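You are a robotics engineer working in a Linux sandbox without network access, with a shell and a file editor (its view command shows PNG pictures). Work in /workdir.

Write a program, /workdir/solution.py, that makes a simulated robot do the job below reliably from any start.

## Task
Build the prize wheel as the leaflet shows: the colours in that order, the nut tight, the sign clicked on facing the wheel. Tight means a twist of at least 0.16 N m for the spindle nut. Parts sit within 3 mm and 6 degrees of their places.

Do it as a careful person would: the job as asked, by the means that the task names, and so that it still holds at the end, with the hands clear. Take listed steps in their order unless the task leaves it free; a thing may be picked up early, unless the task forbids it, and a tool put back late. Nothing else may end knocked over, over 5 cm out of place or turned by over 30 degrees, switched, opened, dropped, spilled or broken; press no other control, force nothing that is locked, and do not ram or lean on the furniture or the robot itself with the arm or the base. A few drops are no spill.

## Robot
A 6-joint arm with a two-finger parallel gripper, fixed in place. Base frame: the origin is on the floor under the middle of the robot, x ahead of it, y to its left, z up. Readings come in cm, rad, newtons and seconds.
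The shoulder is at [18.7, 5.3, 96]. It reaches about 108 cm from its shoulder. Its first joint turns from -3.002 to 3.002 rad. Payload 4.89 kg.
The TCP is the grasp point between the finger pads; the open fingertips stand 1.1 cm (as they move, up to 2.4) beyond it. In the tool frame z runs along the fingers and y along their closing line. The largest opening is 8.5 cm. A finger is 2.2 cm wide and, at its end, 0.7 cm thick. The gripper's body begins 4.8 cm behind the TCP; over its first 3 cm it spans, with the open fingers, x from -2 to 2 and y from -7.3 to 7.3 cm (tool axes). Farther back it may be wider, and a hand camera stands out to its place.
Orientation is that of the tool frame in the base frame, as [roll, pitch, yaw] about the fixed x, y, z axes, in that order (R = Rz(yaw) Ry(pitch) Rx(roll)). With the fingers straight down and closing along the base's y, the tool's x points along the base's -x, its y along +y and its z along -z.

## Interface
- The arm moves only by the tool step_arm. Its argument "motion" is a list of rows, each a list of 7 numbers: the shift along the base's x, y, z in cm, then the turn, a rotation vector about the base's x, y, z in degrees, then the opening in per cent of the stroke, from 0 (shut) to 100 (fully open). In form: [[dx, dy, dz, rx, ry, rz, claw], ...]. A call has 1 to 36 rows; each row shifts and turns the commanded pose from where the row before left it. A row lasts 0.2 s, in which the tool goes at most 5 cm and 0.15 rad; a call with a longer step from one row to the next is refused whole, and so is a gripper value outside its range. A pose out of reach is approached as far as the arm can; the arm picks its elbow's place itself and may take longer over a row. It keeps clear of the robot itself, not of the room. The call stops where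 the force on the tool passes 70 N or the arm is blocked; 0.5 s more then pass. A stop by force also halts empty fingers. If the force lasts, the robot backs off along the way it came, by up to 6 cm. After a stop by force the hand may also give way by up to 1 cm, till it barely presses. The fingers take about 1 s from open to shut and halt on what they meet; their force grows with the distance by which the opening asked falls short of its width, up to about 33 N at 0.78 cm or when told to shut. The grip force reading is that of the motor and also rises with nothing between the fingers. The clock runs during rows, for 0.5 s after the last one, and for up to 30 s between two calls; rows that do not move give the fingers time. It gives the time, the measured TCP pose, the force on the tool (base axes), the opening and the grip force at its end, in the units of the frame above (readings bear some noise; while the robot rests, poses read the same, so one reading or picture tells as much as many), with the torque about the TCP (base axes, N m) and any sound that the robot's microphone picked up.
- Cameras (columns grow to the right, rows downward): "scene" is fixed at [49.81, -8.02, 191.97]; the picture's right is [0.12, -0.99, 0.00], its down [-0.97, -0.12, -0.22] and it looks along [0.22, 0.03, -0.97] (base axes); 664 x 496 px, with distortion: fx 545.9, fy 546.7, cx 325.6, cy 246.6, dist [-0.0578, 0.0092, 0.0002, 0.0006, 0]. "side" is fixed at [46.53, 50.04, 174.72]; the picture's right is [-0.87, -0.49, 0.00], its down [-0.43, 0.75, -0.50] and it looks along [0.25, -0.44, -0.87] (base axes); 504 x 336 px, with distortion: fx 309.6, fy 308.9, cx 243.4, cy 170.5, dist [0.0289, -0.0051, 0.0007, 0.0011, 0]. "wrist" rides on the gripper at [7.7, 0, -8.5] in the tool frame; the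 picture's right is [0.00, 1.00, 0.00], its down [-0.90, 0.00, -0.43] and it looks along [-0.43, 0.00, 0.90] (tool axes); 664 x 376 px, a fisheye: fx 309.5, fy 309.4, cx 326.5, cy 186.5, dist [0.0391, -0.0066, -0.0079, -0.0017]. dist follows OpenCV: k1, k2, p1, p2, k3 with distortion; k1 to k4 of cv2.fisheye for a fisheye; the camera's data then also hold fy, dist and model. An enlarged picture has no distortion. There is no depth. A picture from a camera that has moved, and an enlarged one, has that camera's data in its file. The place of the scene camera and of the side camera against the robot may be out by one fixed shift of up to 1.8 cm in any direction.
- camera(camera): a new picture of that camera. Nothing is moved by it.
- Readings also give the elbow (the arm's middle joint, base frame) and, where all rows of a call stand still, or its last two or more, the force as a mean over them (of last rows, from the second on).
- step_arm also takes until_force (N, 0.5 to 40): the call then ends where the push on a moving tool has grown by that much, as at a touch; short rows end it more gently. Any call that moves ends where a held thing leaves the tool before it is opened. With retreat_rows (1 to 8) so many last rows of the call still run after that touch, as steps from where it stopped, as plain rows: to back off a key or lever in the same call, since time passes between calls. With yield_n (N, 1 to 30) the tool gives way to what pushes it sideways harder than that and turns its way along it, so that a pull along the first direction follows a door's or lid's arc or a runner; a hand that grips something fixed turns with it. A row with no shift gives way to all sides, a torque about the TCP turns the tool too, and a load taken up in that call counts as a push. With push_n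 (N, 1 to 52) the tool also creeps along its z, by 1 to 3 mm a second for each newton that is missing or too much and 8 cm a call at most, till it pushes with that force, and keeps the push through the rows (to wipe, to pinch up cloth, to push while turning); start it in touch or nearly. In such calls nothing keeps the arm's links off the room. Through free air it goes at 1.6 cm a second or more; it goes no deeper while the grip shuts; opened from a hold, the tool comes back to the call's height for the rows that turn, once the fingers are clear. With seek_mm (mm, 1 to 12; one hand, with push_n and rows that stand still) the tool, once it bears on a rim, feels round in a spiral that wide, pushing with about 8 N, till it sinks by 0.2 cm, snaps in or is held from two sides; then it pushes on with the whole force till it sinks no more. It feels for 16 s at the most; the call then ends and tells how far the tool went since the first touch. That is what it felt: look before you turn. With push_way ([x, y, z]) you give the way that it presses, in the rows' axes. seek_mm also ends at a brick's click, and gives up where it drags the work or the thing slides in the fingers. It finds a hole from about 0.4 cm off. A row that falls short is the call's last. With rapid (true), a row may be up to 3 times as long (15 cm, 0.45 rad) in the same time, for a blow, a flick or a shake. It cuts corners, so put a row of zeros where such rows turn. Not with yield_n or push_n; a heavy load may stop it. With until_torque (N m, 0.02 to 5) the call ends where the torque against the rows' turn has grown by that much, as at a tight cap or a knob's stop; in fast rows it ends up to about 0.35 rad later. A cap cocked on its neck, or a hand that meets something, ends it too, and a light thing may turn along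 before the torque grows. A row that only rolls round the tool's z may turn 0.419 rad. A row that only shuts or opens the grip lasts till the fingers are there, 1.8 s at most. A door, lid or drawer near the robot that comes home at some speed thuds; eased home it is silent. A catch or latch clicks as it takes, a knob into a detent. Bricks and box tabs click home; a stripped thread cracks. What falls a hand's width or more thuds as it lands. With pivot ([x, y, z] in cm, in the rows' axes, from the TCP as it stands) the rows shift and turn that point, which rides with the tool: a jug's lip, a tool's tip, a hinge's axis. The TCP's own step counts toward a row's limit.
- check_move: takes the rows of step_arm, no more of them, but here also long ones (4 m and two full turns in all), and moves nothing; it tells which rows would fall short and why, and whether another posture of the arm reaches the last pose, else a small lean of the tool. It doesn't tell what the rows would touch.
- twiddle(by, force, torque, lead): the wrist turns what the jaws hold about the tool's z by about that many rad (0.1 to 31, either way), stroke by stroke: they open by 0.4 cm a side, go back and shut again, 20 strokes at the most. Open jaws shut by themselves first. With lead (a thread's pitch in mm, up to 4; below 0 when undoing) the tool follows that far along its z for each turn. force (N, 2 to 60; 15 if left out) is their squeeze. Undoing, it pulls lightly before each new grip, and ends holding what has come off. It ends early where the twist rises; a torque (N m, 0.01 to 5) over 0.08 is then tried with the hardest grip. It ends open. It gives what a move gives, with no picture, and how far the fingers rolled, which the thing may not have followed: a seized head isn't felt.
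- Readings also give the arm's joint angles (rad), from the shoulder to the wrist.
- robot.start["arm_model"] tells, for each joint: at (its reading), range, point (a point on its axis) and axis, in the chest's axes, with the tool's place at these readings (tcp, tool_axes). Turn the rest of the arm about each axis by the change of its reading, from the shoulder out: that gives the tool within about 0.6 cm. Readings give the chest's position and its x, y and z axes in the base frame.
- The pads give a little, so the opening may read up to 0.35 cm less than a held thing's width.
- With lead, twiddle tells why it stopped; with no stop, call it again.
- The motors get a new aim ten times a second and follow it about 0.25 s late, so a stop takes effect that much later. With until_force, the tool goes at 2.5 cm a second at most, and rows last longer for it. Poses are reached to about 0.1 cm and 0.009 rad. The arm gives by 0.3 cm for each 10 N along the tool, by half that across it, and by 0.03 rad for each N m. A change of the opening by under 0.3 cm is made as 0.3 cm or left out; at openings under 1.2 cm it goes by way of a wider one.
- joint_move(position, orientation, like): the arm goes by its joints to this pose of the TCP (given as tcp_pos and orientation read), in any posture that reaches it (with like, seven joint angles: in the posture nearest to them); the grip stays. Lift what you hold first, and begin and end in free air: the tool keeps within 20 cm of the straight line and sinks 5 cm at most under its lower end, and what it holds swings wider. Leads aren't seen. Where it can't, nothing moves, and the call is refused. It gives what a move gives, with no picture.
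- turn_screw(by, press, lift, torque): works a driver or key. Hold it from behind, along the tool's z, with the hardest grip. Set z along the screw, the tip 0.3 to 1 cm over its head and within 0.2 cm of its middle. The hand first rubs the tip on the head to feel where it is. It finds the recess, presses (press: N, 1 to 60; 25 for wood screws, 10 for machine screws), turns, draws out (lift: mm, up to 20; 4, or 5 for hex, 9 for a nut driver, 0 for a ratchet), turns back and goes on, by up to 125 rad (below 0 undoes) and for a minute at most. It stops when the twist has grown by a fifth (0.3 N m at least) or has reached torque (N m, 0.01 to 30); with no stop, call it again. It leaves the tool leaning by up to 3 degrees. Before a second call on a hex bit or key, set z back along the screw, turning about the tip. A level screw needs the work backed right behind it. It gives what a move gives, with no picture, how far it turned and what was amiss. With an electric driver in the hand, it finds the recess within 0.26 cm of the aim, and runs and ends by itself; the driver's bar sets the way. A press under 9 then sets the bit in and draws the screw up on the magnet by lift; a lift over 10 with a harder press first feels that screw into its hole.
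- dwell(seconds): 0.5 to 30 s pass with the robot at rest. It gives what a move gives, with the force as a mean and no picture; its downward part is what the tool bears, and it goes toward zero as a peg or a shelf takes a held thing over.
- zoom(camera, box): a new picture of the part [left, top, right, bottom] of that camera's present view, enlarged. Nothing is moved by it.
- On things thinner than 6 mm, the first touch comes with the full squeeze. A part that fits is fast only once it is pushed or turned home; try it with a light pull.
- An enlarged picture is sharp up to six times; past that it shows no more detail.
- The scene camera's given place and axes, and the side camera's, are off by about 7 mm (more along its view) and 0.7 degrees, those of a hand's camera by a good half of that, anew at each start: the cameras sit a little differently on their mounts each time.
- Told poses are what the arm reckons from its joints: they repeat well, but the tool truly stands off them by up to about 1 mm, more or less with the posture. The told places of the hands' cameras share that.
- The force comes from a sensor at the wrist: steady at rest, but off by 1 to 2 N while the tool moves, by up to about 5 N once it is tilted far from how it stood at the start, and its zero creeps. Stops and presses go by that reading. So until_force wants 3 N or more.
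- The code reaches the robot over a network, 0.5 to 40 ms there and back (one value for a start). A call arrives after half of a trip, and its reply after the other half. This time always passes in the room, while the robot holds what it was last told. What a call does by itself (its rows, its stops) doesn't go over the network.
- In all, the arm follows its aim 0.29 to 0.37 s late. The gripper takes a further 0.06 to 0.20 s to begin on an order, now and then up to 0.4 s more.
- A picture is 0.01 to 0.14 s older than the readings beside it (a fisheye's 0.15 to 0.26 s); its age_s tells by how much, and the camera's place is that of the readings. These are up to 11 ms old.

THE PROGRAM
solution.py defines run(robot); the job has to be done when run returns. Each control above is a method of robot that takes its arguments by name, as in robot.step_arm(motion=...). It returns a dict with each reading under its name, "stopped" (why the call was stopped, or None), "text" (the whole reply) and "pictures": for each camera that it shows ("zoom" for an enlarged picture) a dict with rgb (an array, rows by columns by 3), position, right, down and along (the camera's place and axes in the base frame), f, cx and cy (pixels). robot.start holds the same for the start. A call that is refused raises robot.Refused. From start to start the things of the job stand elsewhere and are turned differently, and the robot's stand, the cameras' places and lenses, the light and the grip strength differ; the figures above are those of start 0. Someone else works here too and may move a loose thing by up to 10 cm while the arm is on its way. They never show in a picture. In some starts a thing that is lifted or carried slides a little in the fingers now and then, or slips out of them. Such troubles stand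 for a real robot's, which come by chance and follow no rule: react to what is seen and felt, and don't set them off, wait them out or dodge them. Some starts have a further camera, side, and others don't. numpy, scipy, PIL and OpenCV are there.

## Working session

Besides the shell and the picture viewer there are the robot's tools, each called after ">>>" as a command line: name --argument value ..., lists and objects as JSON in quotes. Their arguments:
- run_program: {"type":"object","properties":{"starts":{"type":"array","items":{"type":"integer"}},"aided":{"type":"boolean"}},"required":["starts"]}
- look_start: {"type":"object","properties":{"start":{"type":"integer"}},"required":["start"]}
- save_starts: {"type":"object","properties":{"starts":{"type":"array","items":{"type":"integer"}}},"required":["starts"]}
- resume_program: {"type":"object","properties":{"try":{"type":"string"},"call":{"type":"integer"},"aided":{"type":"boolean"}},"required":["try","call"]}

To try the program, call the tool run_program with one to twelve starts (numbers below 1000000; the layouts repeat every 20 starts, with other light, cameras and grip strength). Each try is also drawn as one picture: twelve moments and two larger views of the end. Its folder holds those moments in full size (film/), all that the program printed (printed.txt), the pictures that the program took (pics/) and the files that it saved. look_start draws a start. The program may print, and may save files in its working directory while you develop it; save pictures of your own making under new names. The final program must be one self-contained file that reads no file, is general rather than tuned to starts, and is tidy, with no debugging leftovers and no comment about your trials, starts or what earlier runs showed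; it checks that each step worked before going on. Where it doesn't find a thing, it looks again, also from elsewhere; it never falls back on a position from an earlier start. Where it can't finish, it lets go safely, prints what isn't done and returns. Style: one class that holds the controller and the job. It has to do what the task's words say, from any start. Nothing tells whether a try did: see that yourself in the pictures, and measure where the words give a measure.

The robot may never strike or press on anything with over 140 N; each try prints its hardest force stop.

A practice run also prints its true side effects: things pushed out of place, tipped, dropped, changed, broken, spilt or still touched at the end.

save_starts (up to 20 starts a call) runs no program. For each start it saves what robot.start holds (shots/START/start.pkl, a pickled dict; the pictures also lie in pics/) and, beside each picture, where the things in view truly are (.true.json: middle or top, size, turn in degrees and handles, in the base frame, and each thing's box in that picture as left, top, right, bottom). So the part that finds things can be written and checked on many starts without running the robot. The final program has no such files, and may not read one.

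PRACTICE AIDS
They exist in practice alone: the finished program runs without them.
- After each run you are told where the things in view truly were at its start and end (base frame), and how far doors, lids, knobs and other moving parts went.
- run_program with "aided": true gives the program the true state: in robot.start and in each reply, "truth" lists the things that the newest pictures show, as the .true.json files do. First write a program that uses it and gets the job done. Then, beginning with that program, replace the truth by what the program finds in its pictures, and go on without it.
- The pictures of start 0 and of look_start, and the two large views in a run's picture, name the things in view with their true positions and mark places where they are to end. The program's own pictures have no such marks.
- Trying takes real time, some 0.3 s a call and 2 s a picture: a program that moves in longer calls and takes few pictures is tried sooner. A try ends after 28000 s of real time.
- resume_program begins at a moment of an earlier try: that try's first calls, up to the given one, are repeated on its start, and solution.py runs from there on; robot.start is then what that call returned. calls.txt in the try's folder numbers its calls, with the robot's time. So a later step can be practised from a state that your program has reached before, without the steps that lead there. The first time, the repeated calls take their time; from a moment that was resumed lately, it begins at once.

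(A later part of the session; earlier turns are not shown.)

```bash
cd /workdir && cat src/40_arm.py
```

```text
class PrizeWheelBuilder:
    """Controls the robot and does the job."""

    def __init__(self, robot):
        self.robot = robot
        self.reading = robot.start
        self.aim = self.tool()
        self.claw = 100.0
        self.table = 75.0
        self.poses = {}
        self.seats = {}
        self.fixtures = []
        self.order = []
        self.held = None
        self.grasp = None
        self.failed_grasps = []
        self.width = 0.0
        self.fastened = set()
        self.unsure = False
        self.sides = itertools.cycle(VIEW_PAIRS)
        self.white = {'scene': None, 'wrist': None}
        self.mount = inverse(self.aim) @ camera_pose(robot.start['pictures']['wrist'])
        self.lens_error = {'scene': np.eye(4), 'wrist': np.eye(4)}
        arm = robot.start['arm_model']
        points, axes = np.array(arm['point']), np.array(arm['axis'])
        self.limits = np.array(arm['range'])[[0, 1, 3, 4, 5, 6]]
        self.shoulder = points[0] + robot.start['chest position']
        self.links = [np.linalg.norm(np.cross(points[b] - points[a], axes[1])) for a, b in ((1, 3), (3, 4), (4, 6))]
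        self.links[2] = abs((points[6] - points[4]) @ axes[5])
        self.side_offset = (points[6] - points[0]) @ axes[1]
        self.hand_length = (arm['tcp'] - points[5]) @ axes[6]

    # ------------------------------------------------------------ where things are

    def where(self, name):
        if name == self.held:
            return self.tool() @ inverse(self.grasp)
        if name in self.seats:
            carrier, seat = self.seats[name]
            return self.where(carrier) @ seat
        return self.poses[name]

    def middle(self, name):
        return apply(self.where(name), shape_of(name)['middle'])

    def solids(self, without=()):
        """Everything that is known to stand on the table."""
        result = list(self.fixtures)
        for name in self.poses:
            if name != self.held and name not in without:
                own = shape_of(name)['solids'] + (LEAFLET_PROP if name == 'leaflet' else [])
                result += placed_solids(own, self.where(name))
        return result

    # ------------------------------------------------------------ the arm

    def tool(self):
        pose = frame(self.reading['tcp_pos'])
        pose[:3, :3] = Rotation.from_euler('xyz', self.reading['orientation']).as_matrix()
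        return pose

    def gap(self):
        return self.reading['finger_gap']

    def posture(self, pose, slack=0.0):
        """Joint angles for a tool pose and the arm's wrist as balls, or None out of easy reach."""
        upper, fore, link = self.links
        wrist = pose[:3, 3] - self.hand_length * pose[:3, 2] - self.shoulder
        if np.hypot(*wrist[:2]) < self.side_offset + 5:
            return None
        swing = np.arctan2(wrist[1], wrist[0]) - np.arcsin(self.side_offset / np.hypot(*wrist[:2]))
        plane = frame(turn=swing * Z)
        rest = (plane.T @ pose @ FINGERS_DOWN)[:3, :3]
        pitch, lean, roll = np.arctan2(rest[0, 2], rest[2, 2]), -np.arcsin(rest[1, 2]), np.arctan2(rest[1, 0], rest[1, 1])
        ahead, left = plane[:3, 0], plane[:3, 1]
        bend = wrist - link * (np.cos(pitch) * ahead - np.sin(pitch) * Z)
        out, up = bend @ ahead, bend[2]
        cosine = (out ** 2 + up ** 2 - upper ** 2 - fore ** 2) / (2 * upper * fore)
        if abs(cosine) > np.cos(0.26 - slack) or abs(lean) > 1.2:
            return None
        elbow = np.arccos(cosine)
        lift = np.arctan2(out, up) - np.arctan2(fore * np.sin(elbow), upper + fore * cosine)
        joints = np.array([swing, lift, elbow, lift + elbow - pitch, np.pi / 2 - lean, -roll])
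        if (np.abs(joints - self.limits.mean(1)) > np.ptp(self.limits, axis=1) / 2 - 0.15 + slack).any():
            return None
        end = bend - self.side_offset * left
        back = -(np.sin(lift + elbow) * ahead + np.cos(lift + elbow) * Z)
        middles = np.array([wrist, wrist - 2 * pose[:3, 2], bend, (bend + end) / 2, end, end + 9 * back, end + 18 * back])
        return joints, np.c_[middles + self.shoulder, np.full(len(middles), 6.0)]

    @staticmethod
    def orientation(joints):
        """The tool's axes at these joint angles."""
        swing, lift, elbow, bend, lean, roll = joints
        return (frame(turn=swing * Z) @ frame(turn=(lift + elbow - bend) * Y) @ frame(turn=(np.pi / 2 - lean) * X)
                @ frame(turn=-roll * Z) @ FINGERS_DOWN)

    def clearance(self, pose, gap, solids, slack=0.0, load=None):
        """The room round the hand, the arm and a load at a tool pose; -9 out of reach."""
        posture = self.posture(pose, slack)
        if posture is None:
            return -9.0
        balls = np.vstack([hand_balls(gap), CAMERA_BALLS] + ([] if load is None else [load]))
        balls[:, :3] = apply(pose, balls[:, :3])
        balls = np.vstack([balls, posture[1]])
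        room = np.minimum(distances(balls[:, :3], solids, 9), balls[:, 2] - self.table)
        return (room - balls[:, 3] - 0.5 * (balls[:, 3] > 1.8)).min()

    def note(self, reply):
        """Takes in a call's readings; notices the sign's click and a part that has left the fingers."""
        self.reading = reply
        if self.held == 'sign' and 'snap' in str(reply.get('heard')):
            self.fastened.add('sign')
        if self.held and self.gap() < max(0.6 * self.width, self.width - 1.2):
            name, pose, self.held, self.aim = self.held, self.where(self.held), None, self.tool()
            lowest = apply(pose, shape_of(name)['hull'])[:, 2].min()
            self.poses[name] = shifted(pose, (self.floor_under(pose[:3, 3], [name]) - lowest) * Z)
            raise RuntimeError(f'the {name} has slipped out of the fingers')
        return reply

    def move(self, poses, pace=4.5, rest=2, **options):
        """Moves the tool straight from pose to pose, at most 'pace' cm a row. Returns why it stopped early."""
        rows, aim = [], self.aim
        for pose in poses:
            length, turn = np.linalg.norm(pose[:3, 3] - aim[:3, 3]), np.linalg.norm(turn_between(aim, pose))
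            for left in range(int(np.ceil(max(length / pace, turn / min(0.14, 0.1 * pace)) - 0.002)), 0, -1):
                row = np.round(np.r_[pose[:3, 3] - aim[:3, 3], np.degrees(turn_between(aim, pose))] / left, 2)
                aim = nudged(aim, np.r_[row[:3], np.radians(row[3:])], aim[:3, 3])
                rows.append([*row.tolist(), self.claw])
        rows += [[0, 0, 0, 0, 0, 0, self.claw]] * rest
        for first in range(0, len(rows), 36):
            stopped = self.note(self.robot.step_arm(motion=rows[first:first + 36], **options))['stopped']
            if stopped:
                self.aim = self.tool()
                return stopped
        self.aim = aim
        lag = np.linalg.norm(aim[:3, 3] - self.reading['tcp_pos']) + 10 * np.linalg.norm(turn_between(aim, self.tool()))
        if 'push_n' in options or lag > (0.2 if rest > 1 and not options else 2):
            self.aim = self.tool()
        return None

    def set_gap(self, gap):
        self.claw = float(np.clip(100 * gap / STROKE, 0, 100))
        self.move([], rest=1)

    def between(self, first, second):
        """Poses on the straight line between two, turning the way that the wrist's joints allow."""
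        ends = [self.posture(pose, 0.2) for pose in (first, second)]
        if None in ends:
            return None
        shift, change = second[:3, 3] - first[:3, 3], ends[1][0] - ends[0][0]
        turn = np.abs([change[0] - change[5], change[1] + change[2] - change[3], change[4]]).sum()
        count = int(np.ceil(max(np.linalg.norm(shift) / 2.2, turn / 0.13) - 1e-6))
        return [shifted(self.orientation(ends[0][0] + change * part), first[:3, 3] + shift * part)
                for part in np.arange(1, count + 1) / count]

    def load_balls(self):
        """The held part as balls in the tool frame."""
        if not self.held:
            return None
        shape = shape_of(self.held)
        grid = np.array(list(itertools.product(*[np.linspace(low, high, 2 + int((high - low) / 1.1)) for low, high
                                                 in zip(shape['hull'].min(0), shape['hull'].max(0))])))
        points = np.vstack([grid[distances(grid, shape['solids'], 1) < 0.3], shape['hull'][::3]])
        return np.c_[apply(inverse(self.grasp), points), np.zeros(len(points))]

    def route(self, goal):
        """A clear way to a tool pose as a list of poses, or None. With a load it keeps as low as it can."""
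        solids, load, gap, ends = self.solids(), self.load_balls(), self.gap(), [self.aim, goal]
        needs = [min(1.3, self.clearance(end, gap, solids, 0.2, load) - 0.15) for end in ends]

        def clear(pose):
            need = min(least + 0.25 * max(np.linalg.norm(pose[:3, 3] - end[:3, 3]) - 3, 0)
                       for least, end in zip(needs, ends))
            return self.clearance(pose, gap, solids, 0.1, load) >= min(need, 1.3)

        outward = [(end[:3, 3] - self.shoulder) * [1, 1, 0] for end in ends]
        for tuck, veer in ((0, 0), (4, 0), (12, 0), (24, 0), (12, 60), (12, -60), (24, 45), (24, -45)):
            nearer = [shifted(end, -apply(turned(Z, veer), unit(out)) * np.clip(np.linalg.norm(out) - 48, 0, tuck))
                      for end, out in zip(ends, outward)]
            legs = [self.between(a, b) for a, b in zip([self.aim, *nearer], [*nearer, goal])]
            if None in legs:
                continue
            path = sum(legs, [self.aim])
            heights = np.array([pose[2, 3] for pose in path])
            slopes = 1.6 * np.maximum(np.abs(np.subtract.outer(*[range(len(path))] * 2)) - 1, 0)
            low = np.maximum((heights[[0, -1]] - slopes[:, [0, -1]]).max(1), heights.min()) if self.held else heights
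            path = [shifted(pose, min(dip, 0) * Z) for pose, dip in zip(path, low - heights)]
            rises = [next((rise for rise in np.arange(0, 27, 0.75) if clear(shifted(pose, rise * Z))), 99) for pose in path]
            path = [shifted(pose, rise * Z) for pose, rise in zip(path, (rises - slopes).max(1))]
            if max(rises) < 99 and all(map(clear, path)):
                return path + [goal]
        return None

    def travel(self, goal, rest=3):
        """Goes to a tool pose through free air."""
        path = self.route(goal)
        if path is None:
            raise RuntimeError('there is no clear way for the arm')
        stopped = self.move(path, rest=rest)
        if stopped:
            self.move([], rest=4)
            raise RuntimeError(f'the arm was stopped: {stopped}')

    # ------------------------------------------------------------ the cameras

    def wrist_camera(self, pose):
        return pose @ self.mount @ self.lens_error['wrist']

    def snapshot(self, spot, radius):
        """An enlarged wrist picture of the ball round the spot."""
        lens = self.robot.start['pictures']['wrist']
        local = apply(inverse(self.wrist_camera(self.tool())), spot)
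        off_axis = np.arctan2(np.hypot(*local[:2]), local[2])
        middle = unit(local[:2]) * lens['f'] * off_axis * (1 + lens['dist'][0] * off_axis ** 2) + [lens['cx'], lens['cy']]
        half = np.clip(lens['f'] * np.arcsin(min(radius / np.linalg.norm(local), 0.7)), 50, None)
        size = np.array(lens['rgb'].shape[1::-1])
        middle = np.clip(middle, 20, size - 20)
        box = np.r_[np.maximum(middle - half, 0), np.minimum(middle + half, size)]
        picture = self.robot.zoom(camera='wrist', box=[int(value) for value in box])['pictures']['zoom']
        tool = camera_pose(picture) @ inverse(self.mount)
        balls = hand_balls(self.gap())
        balls[:, :3] = apply(tool, balls[:, :3])
        return dict(make_view(picture, self.wrist_camera(tool), self.white['wrist'], balls), tool=tool)

    def viewpoint(self, spot, distance, pitch=-12, yaw=0):
        """A tool pose in reach that has the wrist camera at about this distance from the spot, or None.

        At a pitch of -12 degrees the camera looks straight down; yaw counts from the way outward.
        """
        solids, load = self.solids(), self.load_balls()
        tall = [solid for solid in solids if solid[2] > 20 and solid[1][2] > self.table + 5]
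        sight = self.mount[:3, :3] @ [0, -np.sin(0.23), np.cos(0.23)]
        options = itertools.product((0, 10, 20, 30, 42, 55), (0, -25, 25, -55, 55, -90, 90), (1, 1.25, 1.6))
        for lean, swing, far in sorted(options, key=lambda o: o[0] + 0.4 * abs(o[1]) + 50 * o[2]):
            pose = turned(Z, heading(spot - self.shoulder) + yaw + swing) @ turned(Y, -pitch - lean) @ FINGERS_DOWN
            pose[:3, 3] = spot - pose[:3, :3] @ (far * distance * sight + self.mount[:3, 3])
            if (self.clearance(pose, self.gap(), solids, load=load) > 1.5
                    and not hidden(spot[None] + 1.5 * Z, self.wrist_camera(pose)[:3, 3], tall)[0] and self.route(pose)):
                return pose
        return None

    def look_at(self, spot, radius, distance, pitch=-12, yaw=0):
        pose = self.viewpoint(spot, distance, pitch, yaw)
        if pose is None:
            raise RuntimeError('there is no place to look from')
        self.travel(pose)
        return self.snapshot(spot, radius)

    def overview(self):
        """Swings the arm aside and joins enlarged pictures of the scene camera into one view."""
        side = 1 if self.aim[1, 3] > 25 else -1
        self.travel(turned(Z, side * 78) @ shifted(FINGERS_DOWN, [46, 0, self.table + 36]), rest=0)
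        lens = self.robot.start['pictures']['scene']
        size, scale = np.array(lens['rgb'].shape[1::-1]), 2.8
        whole = dict(rgb=None, f=lens['f'] * scale, cx=lens['cx'] * scale, cy=lens['cy'] * scale)
        canvas = np.zeros((*(size[::-1] * scale).astype(int), 3), np.uint8)
        for corner in itertools.product(range(3), repeat=2):
            box = np.r_[np.maximum(size * corner / 3 - 8, 0), np.minimum(size * (np.array(corner) + 1) / 3 + 8, size)]
            tile = self.robot.zoom(camera='scene', box=[int(value) for value in box])['pictures']['zoom']
            ratio = whole['f'] / tile['f']
            warp = np.array([[ratio, 0, whole['cx'] - ratio * tile['cx']], [0, ratio, whole['cy'] - ratio * tile['cy']]])
            cv2.warpAffine(tile['rgb'], warp, canvas.shape[1::-1], canvas, cv2.INTER_LINEAR, cv2.BORDER_TRANSPARENT)
        return make_view(dict(whole, rgb=canvas), self.lens_error['scene'] @ camera_pose(lens), self.white['scene'])
```

```bash
cd /workdir && cat src/50_find.py
```

```text
    # ------------------------------------------------------------ finding things

    def riders(self, name):
        """The parts that have been put on this one, directly or not."""
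        direct = [part for part, (carrier, _) in self.seats.items() if carrier == name]
        return direct + [part for rider in direct for part in self.riders(rider)]

    def model(self, name):
        """A part's shape together with what rides on it; of the wheel, which may spin, the rim alone."""
        own, pieces = shape_of(name), []
        for rider in self.riders(name):
            piece = placed(shape_of(rider), inverse(self.where(name)) @ self.where(rider))
            if rider == 'wheel':
                piece['edges'] = placed(RIM, inverse(self.where(name)) @ self.where(rider))['edges']
            elif rider in WEDGES and name != 'wheel':
                piece['edges'] = piece['edges'][:0]
            pieces.append(piece)
        return dict(own, **{key: joined(own, *pieces)[key] for key in ('edges', 'solids')})

    def occluders(self, name):
        load = placed_solids(shape_of(self.held)['solids'], self.where(self.held)) if self.held else []
        return self.solids([name, *self.riders(name), *BOARDS]) + (load if name != self.held else [])

    def floor_under(self, point, without):
        """The height of whatever broad thing lies under the point: table, board, foot or wheel."""
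        heights = self.table + np.arange(0, 5, 0.1)
        broad = [solid for solid in self.solids(['leaflet', *without]) if solid[2] > 8]
        solid = distances(np.c_[np.tile(point[:2], (len(heights), 1)), heights - 0.05], broad, 1) < 0
        return heights[solid].max(initial=self.table)

    def put(self, name, pose):
        """Records where a thing is."""
        if name == self.held:
            self.grasp = inverse(pose) @ self.tool()
        elif name in self.seats:
            carrier = self.seats[name][0]
            self.seats[name] = carrier, inverse(self.where(carrier)) @ pose
        else:
            self.poses[name] = pose

    def scored(self, name, fitted, views, others):
        """A fitted pose with a score for its edges, its colour and how much of it is in view."""
        pose, support, _ = fitted
        shape = self.model(name)
        shown = max(len(seen_edges(shape, pose, view, others)[0])
                    / (len(seen_edges(shape, pose, view, whole=True)[0]) + 1) for view in views)
        colour = max(colour_match(name, pose, view, others) for view in views)
        score = (support.min() + support.mean()) / 2 * min(1.0, 0.3 + shown) * colour
        if name in WEDGES and 'tool' in views[0]:
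            covers = others + placed_solids(shape['solids'][:1], pose)
            score *= min(1.0, 0.55 + fit(PEG, pose, views, [0.01] * 4, 0.03, covers)[1].max())
        return score, pose

    def candidates(self, name, view, spots, half, count=6):
        """Scored poses, best first, at which the view may show the thing at rest near one of the spots."""
        shape, others, eye = self.model(name), self.occluders(name), view['camera'][:3, 3]
        own = self.poses if name in BOARDS else [name, *self.riders(name)]
        large, found, result = shape['radius'] > 8, [], []
        freedom, blur = ((1.5, 0.01, 0.1, 10), 0.5) if large else ((1.5, 0.03, 12, 10), 0.25)
        for spot in spots:
            found += search(name, shape, view, np.r_[spot[:2], self.floor_under(spot, own)], half)
        for _, pose in distinct(found, shape, 3 * count):
            floor = self.floor_under(apply(pose, shape['middle']), own)
            pose = lowered(shape, pose, eye, floor)
            if len(result) < count and (large or not hidden(apply(pose, [shape['middle']]) + 0.2 * Z, eye, others)[0]):
                score, pose = self.scored(name, fit(shape, pose, [view], freedom, blur, others), [view], others)
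                usual = (1.0 if tilt(pose) < 45 else 0.9) * (1.0 if floor < self.table + 1.1 else 0.8)
                result.append((score * usual, pose))
        return distinct(result, shape, count)

    def settle(self, name, pose, views):
        """The score and the pose of a part's best fit near a pose, tried from several tilts and end for end."""
        shape, others = self.model(name), self.occluders(name)
        steps = [np.zeros(6)] + [np.r_[0, 0, 0, lean, 0] for lean in circle(0.25, 6) if shape['radius'] < 8]
        if 45 < tilt(pose) < 135:
            steps += [np.r_[along * pose[:3, 2], np.pi * Z] for along in (0, 0.4)]
        elif name == 'cover':
            steps.append(np.r_[0, 0, 0, np.pi * pose[:3, 0]])
        starts = [nudged(pose, step, apply(pose, shape['middle'])) for step in steps]
        freedom = (1, 0.002, 0.02, 15) if name == 'foot' else (1, 1 if len(views) > 1 else 0.08, 15, 15)
        best = max((fit(shape, start, views, freedom, 0.3, others) for start in starts), key=lambda f: f[1].sum())
        return self.scored(name, fit(shape, best[0], views, freedom, 0.06, others), views, others)

    def recognise(self, name, view, spot, half):
        """Looks for a resting thing in a wrist picture; records its pose and tells whether it is there."""
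        score, pose = self.settle(name, self.where(name), [view]) if name in self.poses else (0, None)
        for _, start in self.candidates(name, view, [spot[:2]], half, 4)[:2] if score < 0.85 else ():
            score, pose = max((score, pose), self.settle(name, start, [view]), key=lambda entry: entry[0])
        if score > shape_of(name).get('sure', 0.5):
            self.put(name, pose)
            return True
        return False

    def hunt(self, name, views, spot, half):
        """Looks for a part in any attitude and at any height in two pictures; otherwise like recognise()."""
        shape, others, free = shape_of(name), self.occluders(name), (1, 1, 20, 20)
        rests, eye = attitudes(shape), views[0]['camera'][:3, 3]
        starts = [pose for rest in rests for _, pose in
                  distinct(search(name, dict(shape, rests=[rest]), views[0], spot, half), shape, 200 // len(rests))]
        found = [self.scored(name, fit(shape, pose, views[:1], free, 0.4), views[:1], []) for pose in starts]
        starts = [lowered(shape, pose, eye, self.table + height)
                  for _, pose in distinct(found, shape, 16) for height in np.arange(0, 7.5, 0.9)]
        found = [self.scored(name, fit(shape, pose, views, free, 0.3, others), views, others) for pose in starts]
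        score, pose = max(found, key=lambda entry: entry[0], default=(0, None))
        if score > 0.45:
            self.put(name, pose)
        return score > 0.45

    def places_to_look(self, name):
        """Where the thing was last, round there, where a new overview shows it, and then everywhere.

        Each is a spot, a range, and whether to reckon with a part that has fallen.
        """
        if name in self.poses:
            last = self.middle(name)
            if not self.unsure:
                yield last, 2.5, False
            yield from ((last, 12, fallen) for fallen in (True, False, True, True))
        found = self.candidates(name, self.overview(), TILES, 12, 10)
        spots = [apply(pose, shape_of(name)['middle']) for _, pose in found]
        yield from ((spot, 3, False) for spot in spots[:5])
        yield from ((spot, 6, True) for spot in spots[:3])
        yield from ((np.r_[tile, self.table], 13, False) for tile in TILES)

    def sightings(self, name):
        """Wrist pictures from above in which the thing has been recognised."""
        radius, before = shape_of(name)['radius'], dict(self.poses)
        for spot, half, fallen in self.places_to_look(name):
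            distance = np.clip(2.1 * (radius + half), 22, 42)
            if fallen and name != 'foot':
                spot, sides = np.r_[spot[:2], self.table + 2], next(self.sides)
                if all(self.viewpoint(spot, distance, *side) is not None for side in sides):
                    views = [self.look_at(spot, radius + half, distance, *side) for side in sides]
                    if self.hunt(name, views, spot, half):
                        yield self.look_at(self.middle(name), radius + 2.5, max(22, 2.3 * radius))
            elif not fallen and self.viewpoint(spot, distance) is not None:
                view = self.look_at(spot, radius + half + 0.5, distance)
                if self.recognise(name, view, spot, half):
                    yield view
            self.poses = dict(before)
        raise RuntimeError(f'the {name} is not to be found')

    def locate(self, name):
        """Finds a loose thing and measures it from two sides; returns the two pictures."""
        shape = shape_of(name)
        for first in self.sightings(name):
            views = [first, self.look_at(self.middle(name), shape['radius'] + 2, max(19, 2.3 * shape['radius']), 18)]
            score, pose = self.settle(name, self.where(name), views)
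            if score > shape.get('sure', 0.55):
                self.put(name, pose)
                self.unsure = False
                return views

    def refit(self, name, views, freedom, blur=0.15):
        """Corrects a thing's pose by the views; tells whether they show it there."""
        pose, support, _ = fit(self.model(name), self.where(name), views, freedom, blur, self.occluders(name))
        if support[-1] > 0.33:
            self.put(name, pose)
            return True
        return False

    def note_best(self, name, view, spots, half=12):
        found = self.candidates(name, view, spots, half, 10)
        if found and found[0][0] > 0.4:
            self.poses[name] = found[0][1]
        return name in self.poses

    def calibrate_wrist(self):
        """Finds the wrist camera's error, its white and the table's height from views all round the wheel."""
        next(self.sightings('wheel'))
        wheel = SHAPES['wheel']
        views = [self.look_at(self.middle('wheel'), 11.5, 27, pitch, yaw)
                 for pitch, yaw in ((-12, 0), (18, 0), (12, -75), (-25, -80), (-25, 80), (12, 75))]
        error, self.poses['wheel'] = hand_eye(wheel, self.where('wheel'), views)
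        self.lens_error['wrist'] = self.lens_error['wrist'] @ error
        spots = apply(self.where('wheel'), wheel['spots'])
        self.white['wrist'] = np.median([colour_at(dict(view, camera=view['camera'] @ error), spots) for view in views], 0)
        views = self.locate('foot')
        foot = fit(SHAPES['foot'], self.where('foot'), views, (1, 1, 0.02, 10), 0.3)[0]
        by_wheel = self.where('wheel')[2, 3] - 0.9
        self.table = by_wheel if abs(by_wheel - foot[2, 3]) < 0.4 else foot[2, 3]
        self.poses['foot'] = shifted(turned(Z, heading(foot[:3, 0])), np.r_[foot[:2, 3], self.table])

    def calibrate_scene(self):
        """Takes an overview and sets its camera right by the wheel and the foot."""
        view = self.overview()
        both = joined(*(placed(SHAPES[name], self.where(name)) for name in ('wheel', 'foot')))
        seen = self.candidates('wheel', view, [self.middle('wheel')], 6)[0][1]
        start = frame((seen[:3, 3] - self.where('wheel')[:3, 3]))
        error, support, _ = fit(both, start, [view], (2, 2, 0.7, 0.7), 0.5)
        if support[0] < 0.6:
            raise RuntimeError('the scene camera could not be calibrated')
        self.lens_error['scene'] = inverse(error) @ self.lens_error['scene']
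        return dict(view, camera=inverse(error) @ view['camera'])

    def read_leaflet(self, view):
        """The colours of the leaflet's view from above, clockwise from the pointer."""
        leaflet, costs = self.where('leaflet'), []
        for sector in range(8):
            turns = np.radians(90 - 45 * sector + np.array([-14, -10, 10, 14]))
            spots = [COLOUR_DISC + radius * np.r_[np.cos(turn), np.sin(turn), 0] for turn in turns for radius in (1.7, 2.1, 2.5)]
            rgb = colour_at(view, apply(leaflet, spots))
            costs.append([np.sqrt(unlikeness(colour, rgb, view['white'])) for colour in WEDGES])
        return [WEDGES[k] for k in linear_sum_assignment(costs)[1]]

    def survey(self):
        """Calibrates both cameras, reads the leaflet and notes where everything lies."""
        self.poses, view = {}, self.overview()
        if not self.note_best('wheel', view, TILES):
            raise RuntimeError('the wheel is not to be found')
        view['white'] = self.white['scene'] = colour_at(view, apply(self.where('wheel'), SHAPES['wheel']['spots']))
        if not (self.note_best('foot', view, TILES) and self.note_best('leaflet', view, LEAFLET_TILES, 6.5)):
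            raise RuntimeError('the foot or the leaflet is not to be found')
        self.calibrate_wrist()
        view = self.calibrate_scene()
        self.note_best('leaflet', view, [self.middle('leaflet')], 6.5)
        self.poses['leaflet'] = fit(SHAPES['leaflet'], self.where('leaflet'), [view], (1, 0.1, 1, 3), 0.15)[0]
        self.order = self.read_leaflet(view)
        boards = [pose for _, pose in self.candidates(BOARDS[0], view, TILES, 12)]
        for name in BOARDS:
            self.poses[name] = boards[0]
            boards = [pose for pose in boards if np.linalg.norm(pose[:3, 3] - boards[0][:3, 3]) > 23]
        boards = sorted((self.poses[name] for name in BOARDS), key=lambda pose: np.linalg.norm(pose[:3, 3] - self.middle('wheel')))
        self.poses.update(zip(BOARDS, boards))
        self.fixtures = placed_solids(RACK, boards[0])
        for name in (*WEDGES, 'sign', 'arrow', 'collar', 'cover', 'nut'):
            self.note_best(name, view, TILES)
        self.note_best('post', view, [apply(boards[0], POST_HOLDER)], 2)
        return True
```

```bash
cd /workdir && cat src/60_handle.py
```

```text
    # ------------------------------------------------------------ choosing a grip

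    def grip_cost(self, pose, grip, solids, margin):
        """What speaks against having the fingers round a part that has this pose; infinite if they can't be."""
        tool, width = pose @ grip[1], grip[2]
        opened = min(width + margin, STROKE)
        if tool[2, 2] > -0.4 or min(self.clearance(tool, gap, solids) for gap in (width, opened)) < 0.08:
            return np.inf
        way_in = min(self.clearance(shifted(tool, away), opened, solids) for away in (-4 * tool[:3, 2], 5 * Z))
        if way_in < 0.3:
            return np.inf
        room = self.clearance(shifted(tool, 0.55 * Z), min(opened + 0.3, STROKE), solids)
        return (4 * max(0.7 - room, 0) + 0.4 * max(2 - way_in, 0) + angle(-tool[:3, 2], Z) / 40
                + 0.05 * self.posture(tool)[0][5] ** 2)

    def best_grip(self, name, pose, goals, firm):
        """The cheapest grip that takes a part from a pose to one of the priced goals, as (cost, grip, goal)."""
        solids, best = self.solids([name]), (np.inf, None, None)
        ups = np.reshape([goal[2, :3] for _, goal in goals], (-1, 3))
        for grip in sorted(GRIPS[kind(name)], key=lambda grip: grip[0]):
            cost = grip[0] * (1 if firm else 0.3)
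            if cost >= best[0] or (firm and grip[0] >= MAKESHIFT):
                break
            usable = (ups @ grip[1][:3, 2] < -0.4) & (np.abs(ups @ grip[1][:3, 1]) < 0.6)
            cost += self.grip_cost(pose, grip, solids, 1.4) if usable.any() else np.inf
            cost += 0.6 * sum(np.linalg.norm(turn_between(grip[1], grasp)) < 0.35 for grasp in self.failed_grasps)
            for price, goal in itertools.compress(goals, usable):
                if cost + price < best[0]:
                    total = cost + price + self.grip_cost(goal, grip, solids, 0.9)
                    best = (total, grip, goal) if total < best[0] else best
        return best

    def free_spots(self, name):
        """The best clear place for a part on each board."""
        radius, others, spots = shape_of(name)['radius'], self.solids([name, *BOARDS]), []
        half = np.maximum(SHAPES['board']['hull'].max(0)[:2] - radius - 1.5, 0)
        grid = [(x, y, 0.9) for x in np.linspace(-half[0], half[0], 11) for y in np.linspace(-half[1], half[1], 9)]
        for board in BOARDS:
            points = apply(self.where(board), grid)
            room = np.min([distances(points + up * Z, others, 24) for up in (0.5, 3)], 0) - radius
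            stretch = np.linalg.norm((points - self.shoulder)[:, :2], axis=1)
            best = np.argmax(np.minimum(room, 10) - 20 * (room < 0.3) - np.abs(stretch - 46) / 5)
            spots += [points[best]] if room[best] > 0.3 else []
        return spots

    def stopovers(self, name, rests, goals, firm):
        """Priced poses on a board from which a new grip takes the part on to one of the goals."""
        shape = shape_of(name)
        poses = [resting(shape, rest, spot, yaw)
                 for spot in self.free_spots(name) for rest in rests for yaw in range(0, 360, 30)]
        priced = sorted(((self.best_grip(name, pose, goals, firm)[0], pose) for pose in poses), key=lambda e: e[0])
        spins = range(0, 360, shape['period'] or 30) if abs(rests[0][2, 2]) < 0.9 else [0]
        return [(price, pose @ turned(Z, spin)) for price, pose in priced if price < np.inf for spin in spins]

    def plan(self, name):
        """A grip, the pose to take the part to, and whether that is its seat or a stop on the way."""
        pose, carrier = self.where(name), self.where(SEATS[kind(name)][0])
        goals = [(0, carrier @ seat) for seat in self.seats_for(name)]
        _, grip, goal = self.best_grip(name, pose, goals, True)
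        if grip:
            return grip, goal, True
        for stage, rests in enumerate([[UPRIGHT], *STAGES[kind(name)]]):
            goals = self.stopovers(name, rests, goals, stage == 0)
            _, grip, goal = self.best_grip(name, pose, goals, False)
            if grip:
                return grip, goal, False
        raise RuntimeError(f'there is no way to grip the {name}')

    def nearest_rest(self, name):
        """The part's present axes, tipped the least way that lets it lie on a level top."""
        pose = self.where(name)
        leans = [tilt(rest) for rest in shape_of(name)['rests'][:2]]
        lean = np.radians(min(leans, key=lambda lean: abs(lean - tilt(pose))))
        pose = aligned(pose, np.sin(lean) * unit(pose[:3, 2] * [1, 1, 0]) + np.cos(lean) * Z, pose[:3, 3])
        return shifted(pose, -pose[:3, 3])

    # ------------------------------------------------------------ picking and placing

    def grab(self, name, grip, views):
        """Closes the fingers on a part, after a last look at it."""
        _, grasp, width = grip
        self.grasp, opened = grasp, min(width + 1.4, STROKE)
        self.set_gap(opened)
        tool = self.where(name) @ grasp
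        self.travel(shifted(tool, -4 * tool[:3, 2]))
        last_look = self.snapshot(self.middle(name), shape_of(name)['radius'] + 1)
        if not self.refit(name, [*views, last_look], (0.3, 0.3, 5, 5)):
            raise RuntimeError(f'the {name} has been moved')
        tool = self.where(name) @ grasp
        if self.move([shifted(tool, -3 * tool[:3, 2]), tool], pace=0.5, until_force=6):
            self.move([shifted(self.aim, 0.15 * Z)])
        met = np.linalg.norm(self.aim[:3, 3] - tool[:3, 3]) > 0.45
        if not met:
            self.set_gap(0)
        if met or not -0.45 < self.gap() - width < 0.25:
            self.set_gap(opened)
            self.move([shifted(self.aim, -4 * tool[:3, 2])], pace=1.5)
            raise RuntimeError(f'the fingers did not get round the {name}')
        self.held, self.grasp, self.width = name, inverse(self.where(name)) @ self.tool(), width

    def lift(self):
        """Draws the held part out from under the wheel, if need be, and raises it clear of what it sat on or in."""
        name, solids, points = self.held, self.solids(), apply(self.aim, self.load_balls()[:, :3])
        out = np.zeros(3)
        if 'wheel' in self.seats:
            own = apply(inverse(self.where('wheel')), points)
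            overhang = RIM['radius'] + 0.3 - np.hypot(*own[own[:, 2] < 0, :2].T).min(initial=99)
            if overhang > 0:
                out = overhang * unit((self.middle(name) - self.middle('wheel')) * [1, 1, 0]) + 0.1 * Z
        rise = next((rise for rise in np.arange(2.5, 10, 0.5) if points[:, 2].min() + rise > self.table + 3.3
                     and distances(points + out + rise * Z, solids, 2).min() > 1), 10)
        if self.move([shifted(self.aim, out), shifted(self.aim, out + rise * Z)], pace=0.5, until_force=12):
            self.release()
            raise RuntimeError(f'the {name} is caught on something')

    def measure_load(self):
        """Measures how the held part sits in the fingers. Its depth in them is changed on good evidence only."""
        name = self.held
        shape, pose = shape_of(name), self.where(name)
        view = self.snapshot(self.middle(name), min(shape['radius'] + 1.2, 6.5))
        kept, support, _ = fit(shape, pose, [view], (0.15, 0.02, 0.7, 4), 0.15)
        starts = [nudged(pose, np.r_[0, 0, -drop, np.radians(swing) * self.tool()[:3, 1]], self.tool()[:3, 3])
                  for drop in (0, 0.6, 1.2) for swing in (0, -4, 4, -12, 12)]
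        slid, better, _ = max((fit(shape, start, [view], (0.3, 0.4, 8, 8), 0.2) for start in starts),
                              key=lambda result: result[1][0])
        if max(support[0], better[0]) < 0.5:
            raise RuntimeError(f'the {name} does not sit in the fingers as it should')
        self.put(name, slid if better[0] > support[0] + 0.1 else kept)

    def release(self):
        """Lets go of the held part and lifts the fingers off it."""
        if self.held:
            self.poses[self.held], self.held = self.where(self.held), None
        self.set_gap(self.width + 1.0)
        closing = self.aim[:3, 1]
        self.move([shifted(self.aim, 4.5 * unit(Z - closing[2] * closing))], pace=1.5, rest=3)

    def set_down(self, goal):
        """Stands or lays the held part at a pose on a board and lets go."""
        self.travel(shifted(goal @ self.grasp, 2.5 * Z))
        self.measure_load()
        self.move([shifted(goal @ self.grasp, 1.0 * Z)], pace=1)
        self.press(1.6, 3, 0.2)
        self.release()

    def set_aside(self):
        """Puts the held part down at a free place, or else where it was taken from."""
        name, rest = self.held, self.nearest_rest(self.held)
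        goals = [resting(shape_of(name), rest, spot, yaw) for spot in self.free_spots(name) for yaw in range(0, 360, 30)]
        solids = self.solids()
        goal = max([self.poses[name], *goals], key=lambda goal: min(
            self.clearance(shifted(goal @ self.grasp, Z), self.width + 1, solids), 1.0)
            - angle(-(goal @ self.grasp)[:3, 2], Z) / 90 - 0.5 * (goal is self.poses[name]))
        tool = goal @ self.grasp
        high = shifted(tool, max(self.aim[2, 3] - tool[2, 3], 3) * Z)
        if self.route(high):
            self.travel(high, rest=0)
        self.travel(shifted(tool, 3 * Z))
        self.press(4, 3)
        self.release()

    # ------------------------------------------------------------ fitting a part

    def seats_for(self, name):
        """The poses, in its carrier's frame, that a part may have in the finished wheel."""
        carrier, place, _, _ = SEATS[kind(name)]
        if name in WEDGES:
            yaws = [-45 * self.order.index(name)]
        elif carrier == 'post':
            yaws = [90 * round(heading((inverse(self.where('post')) @ self.where('foot'))[:3, 0]) / 90)]
        elif name == 'wheel':
            yaws = [0]
        else:
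            yaws = range(0, 360, shape_of(name)['period'] or 15)
        return [frame(place) @ turned(Z, yaw) for yaw in yaws]

    def track(self, name, views):
        """Measures a carrier anew: the foot on the table, the wheel in its spin or the post in its socket."""
        pose, shape, others = self.where(name), self.model(name), self.occluders(name)
        if name != 'foot':
            pose = self.where('foot') @ frame(SEATS[name][1]) @ turned(Z, heading(self.seats[name][1][:3, 0]))
        freedom, spins = PLAY[name]
        fits = [fit(shape, pose @ turned(Z, spin), views, freedom, 0.2, others) for spin in spins]
        if name == 'foot':
            # Only the tab shows the foot's turn, and it is often hidden: a new turn has to fit clearly better.
            unturned, support, information = fit(shape, pose, views, (*freedom[:3], 0.01), 0.2, others)
            fits.append((unturned, support + 0.025, information))
        pose, support, _ = max(fits, key=lambda result: result[1].sum())
        if support.min() < shape.get('sure', 0.5):
            return False
        if name == 'wheel':
            pose = max((pose @ turned(Z, 45 * k) for k in range(8)), key=lambda spun: sum(
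                colour_match(wedge, spun @ self.seats[wedge][1], views[0]) for wedge in self.riders(name))
                - 0.5 * np.linalg.norm(turn_between(pose, spun)) ** 0.2)
        self.put(name, pose)
        return True

    def sight(self, name, seat):
        """Holds the part over its place, but out of the camera's way, and measures both."""
        carrier, _, entry, _ = SEATS[kind(name)]
        goal = self.where(carrier) @ seat
        aside = {'wheel': 13, 'wedge': 0, 'arrow': 6}.get(kind(name), 2.5)
        for share, turn in itertools.product((1, 0.8), (0, 30, -30, 60, -60, 90, -90, 135, -135, 180)):
            tool = goal @ turned(Z, turn) @ self.grasp
            tool = shifted(tool, (max(entry, 2.0) + 1.8) * Z - share * aside * unit(tool[:3, 0] * [1, 1, 0]))
            if self.clearance(tool, self.gap(), self.solids(), load=self.load_balls()) > 1 and self.route(tool):
                break
        self.travel(tool)
        self.measure_load()
        spot, radius = (self.middle('post'), 6) if carrier == 'post' else (self.where(carrier)[:3, 3] + 2 * Z, 12)
        if not self.track(carrier, [self.snapshot(spot, radius)]):
            self.move([shifted(self.aim, 5 * Z)], pace=1.5)
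            self.set_aside()
            self.locate('foot')
            raise RuntimeError(f'the {carrier} was not where it had been')

    def shortfall(self, name, seat):
        """How far the held part is above the height to which a push can take it."""
        goal = self.where(SEATS[kind(name)][0]) @ seat
        return self.where(name)[2, 3] - goal[2, 3] - (THREAD if name == 'nut' else 0)

    def press(self, depth, force, pace=0.3):
        """Moves down by up to 'depth', till the push has grown to the force."""
        return self.move([shifted(self.aim, -depth * Z)], pace=pace, rest=1, until_force=force)

    def push_home(self, name, seat):
        """Pushes the held part down into its seat, feeling for the hole where it bears on a rim."""
        push, slack = SEATS[kind(name)][3], {'sign': 0.4, 'wedge': 0.0}.get(kind(name), 0.15)
        self.press(self.shortfall(name, seat) + 0.4, 5)
        for feeling in (False, True, False, True, True) if push else ():
            if self.shortfall(name, seat) < slack:
                break
            if feeling:
                self.move([], rest=3, push_n=push, seek_mm=3, push_way=[0, 0, -1])
            else:
                self.press(self.shortfall(name, seat) + 0.7, push, 0.2)
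        if self.shortfall(name, seat) > slack + 0.12:
            return False
        for force in CLICK_PUSHES if name == 'sign' else ():
            if name not in self.fastened:
                self.press(2.8, force, 0.15)
        self.put(name, self.where(SEATS[kind(name)][0]) @ seat @ frame(THREAD * (name == 'nut') * Z))
        return True

    def insert(self, name, seat):
        """Takes the held part to its seat."""
        carrier, _, entry, _ = SEATS[kind(name)]
        for aside, out in DITHERS:
            self.sight(name, seat)
            tool = self.where(carrier) @ seat @ frame((aside, out + POCKET_PLAY * (name in WEDGES), 0)) @ self.grasp
            if name == 'nut' and angle(-tool[:3, 2], Z) > 5:
                break
            self.travel(shifted(tool, (entry + 1.0) * Z))
            if self.push_home(name, seat):
                return
            if self.shortfall(name, seat) < entry - 0.5 and carrier != 'wheel':
                return
            self.lift()
        raise RuntimeError(f'the {name} does not go into its place')

    def tighten(self):
        """Screws the held nut down till the twist asked for is reached twice running."""
        self.poses['nut'], self.held, stops = self.where('nut'), None, 0
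        for _ in range(8):
            reply = self.note(self.robot.twiddle(by=15, force=15, torque=NUT_TWIST, lead=PITCH_MM))
            stops = stops + 1 if 'twist' in (reply['stopped'] or '') else 0
            if stops == 2:
                self.fastened.add('nut')
                break
        self.aim = self.tool()
        self.poses['nut'] = self.aim @ inverse(self.grasp)
```

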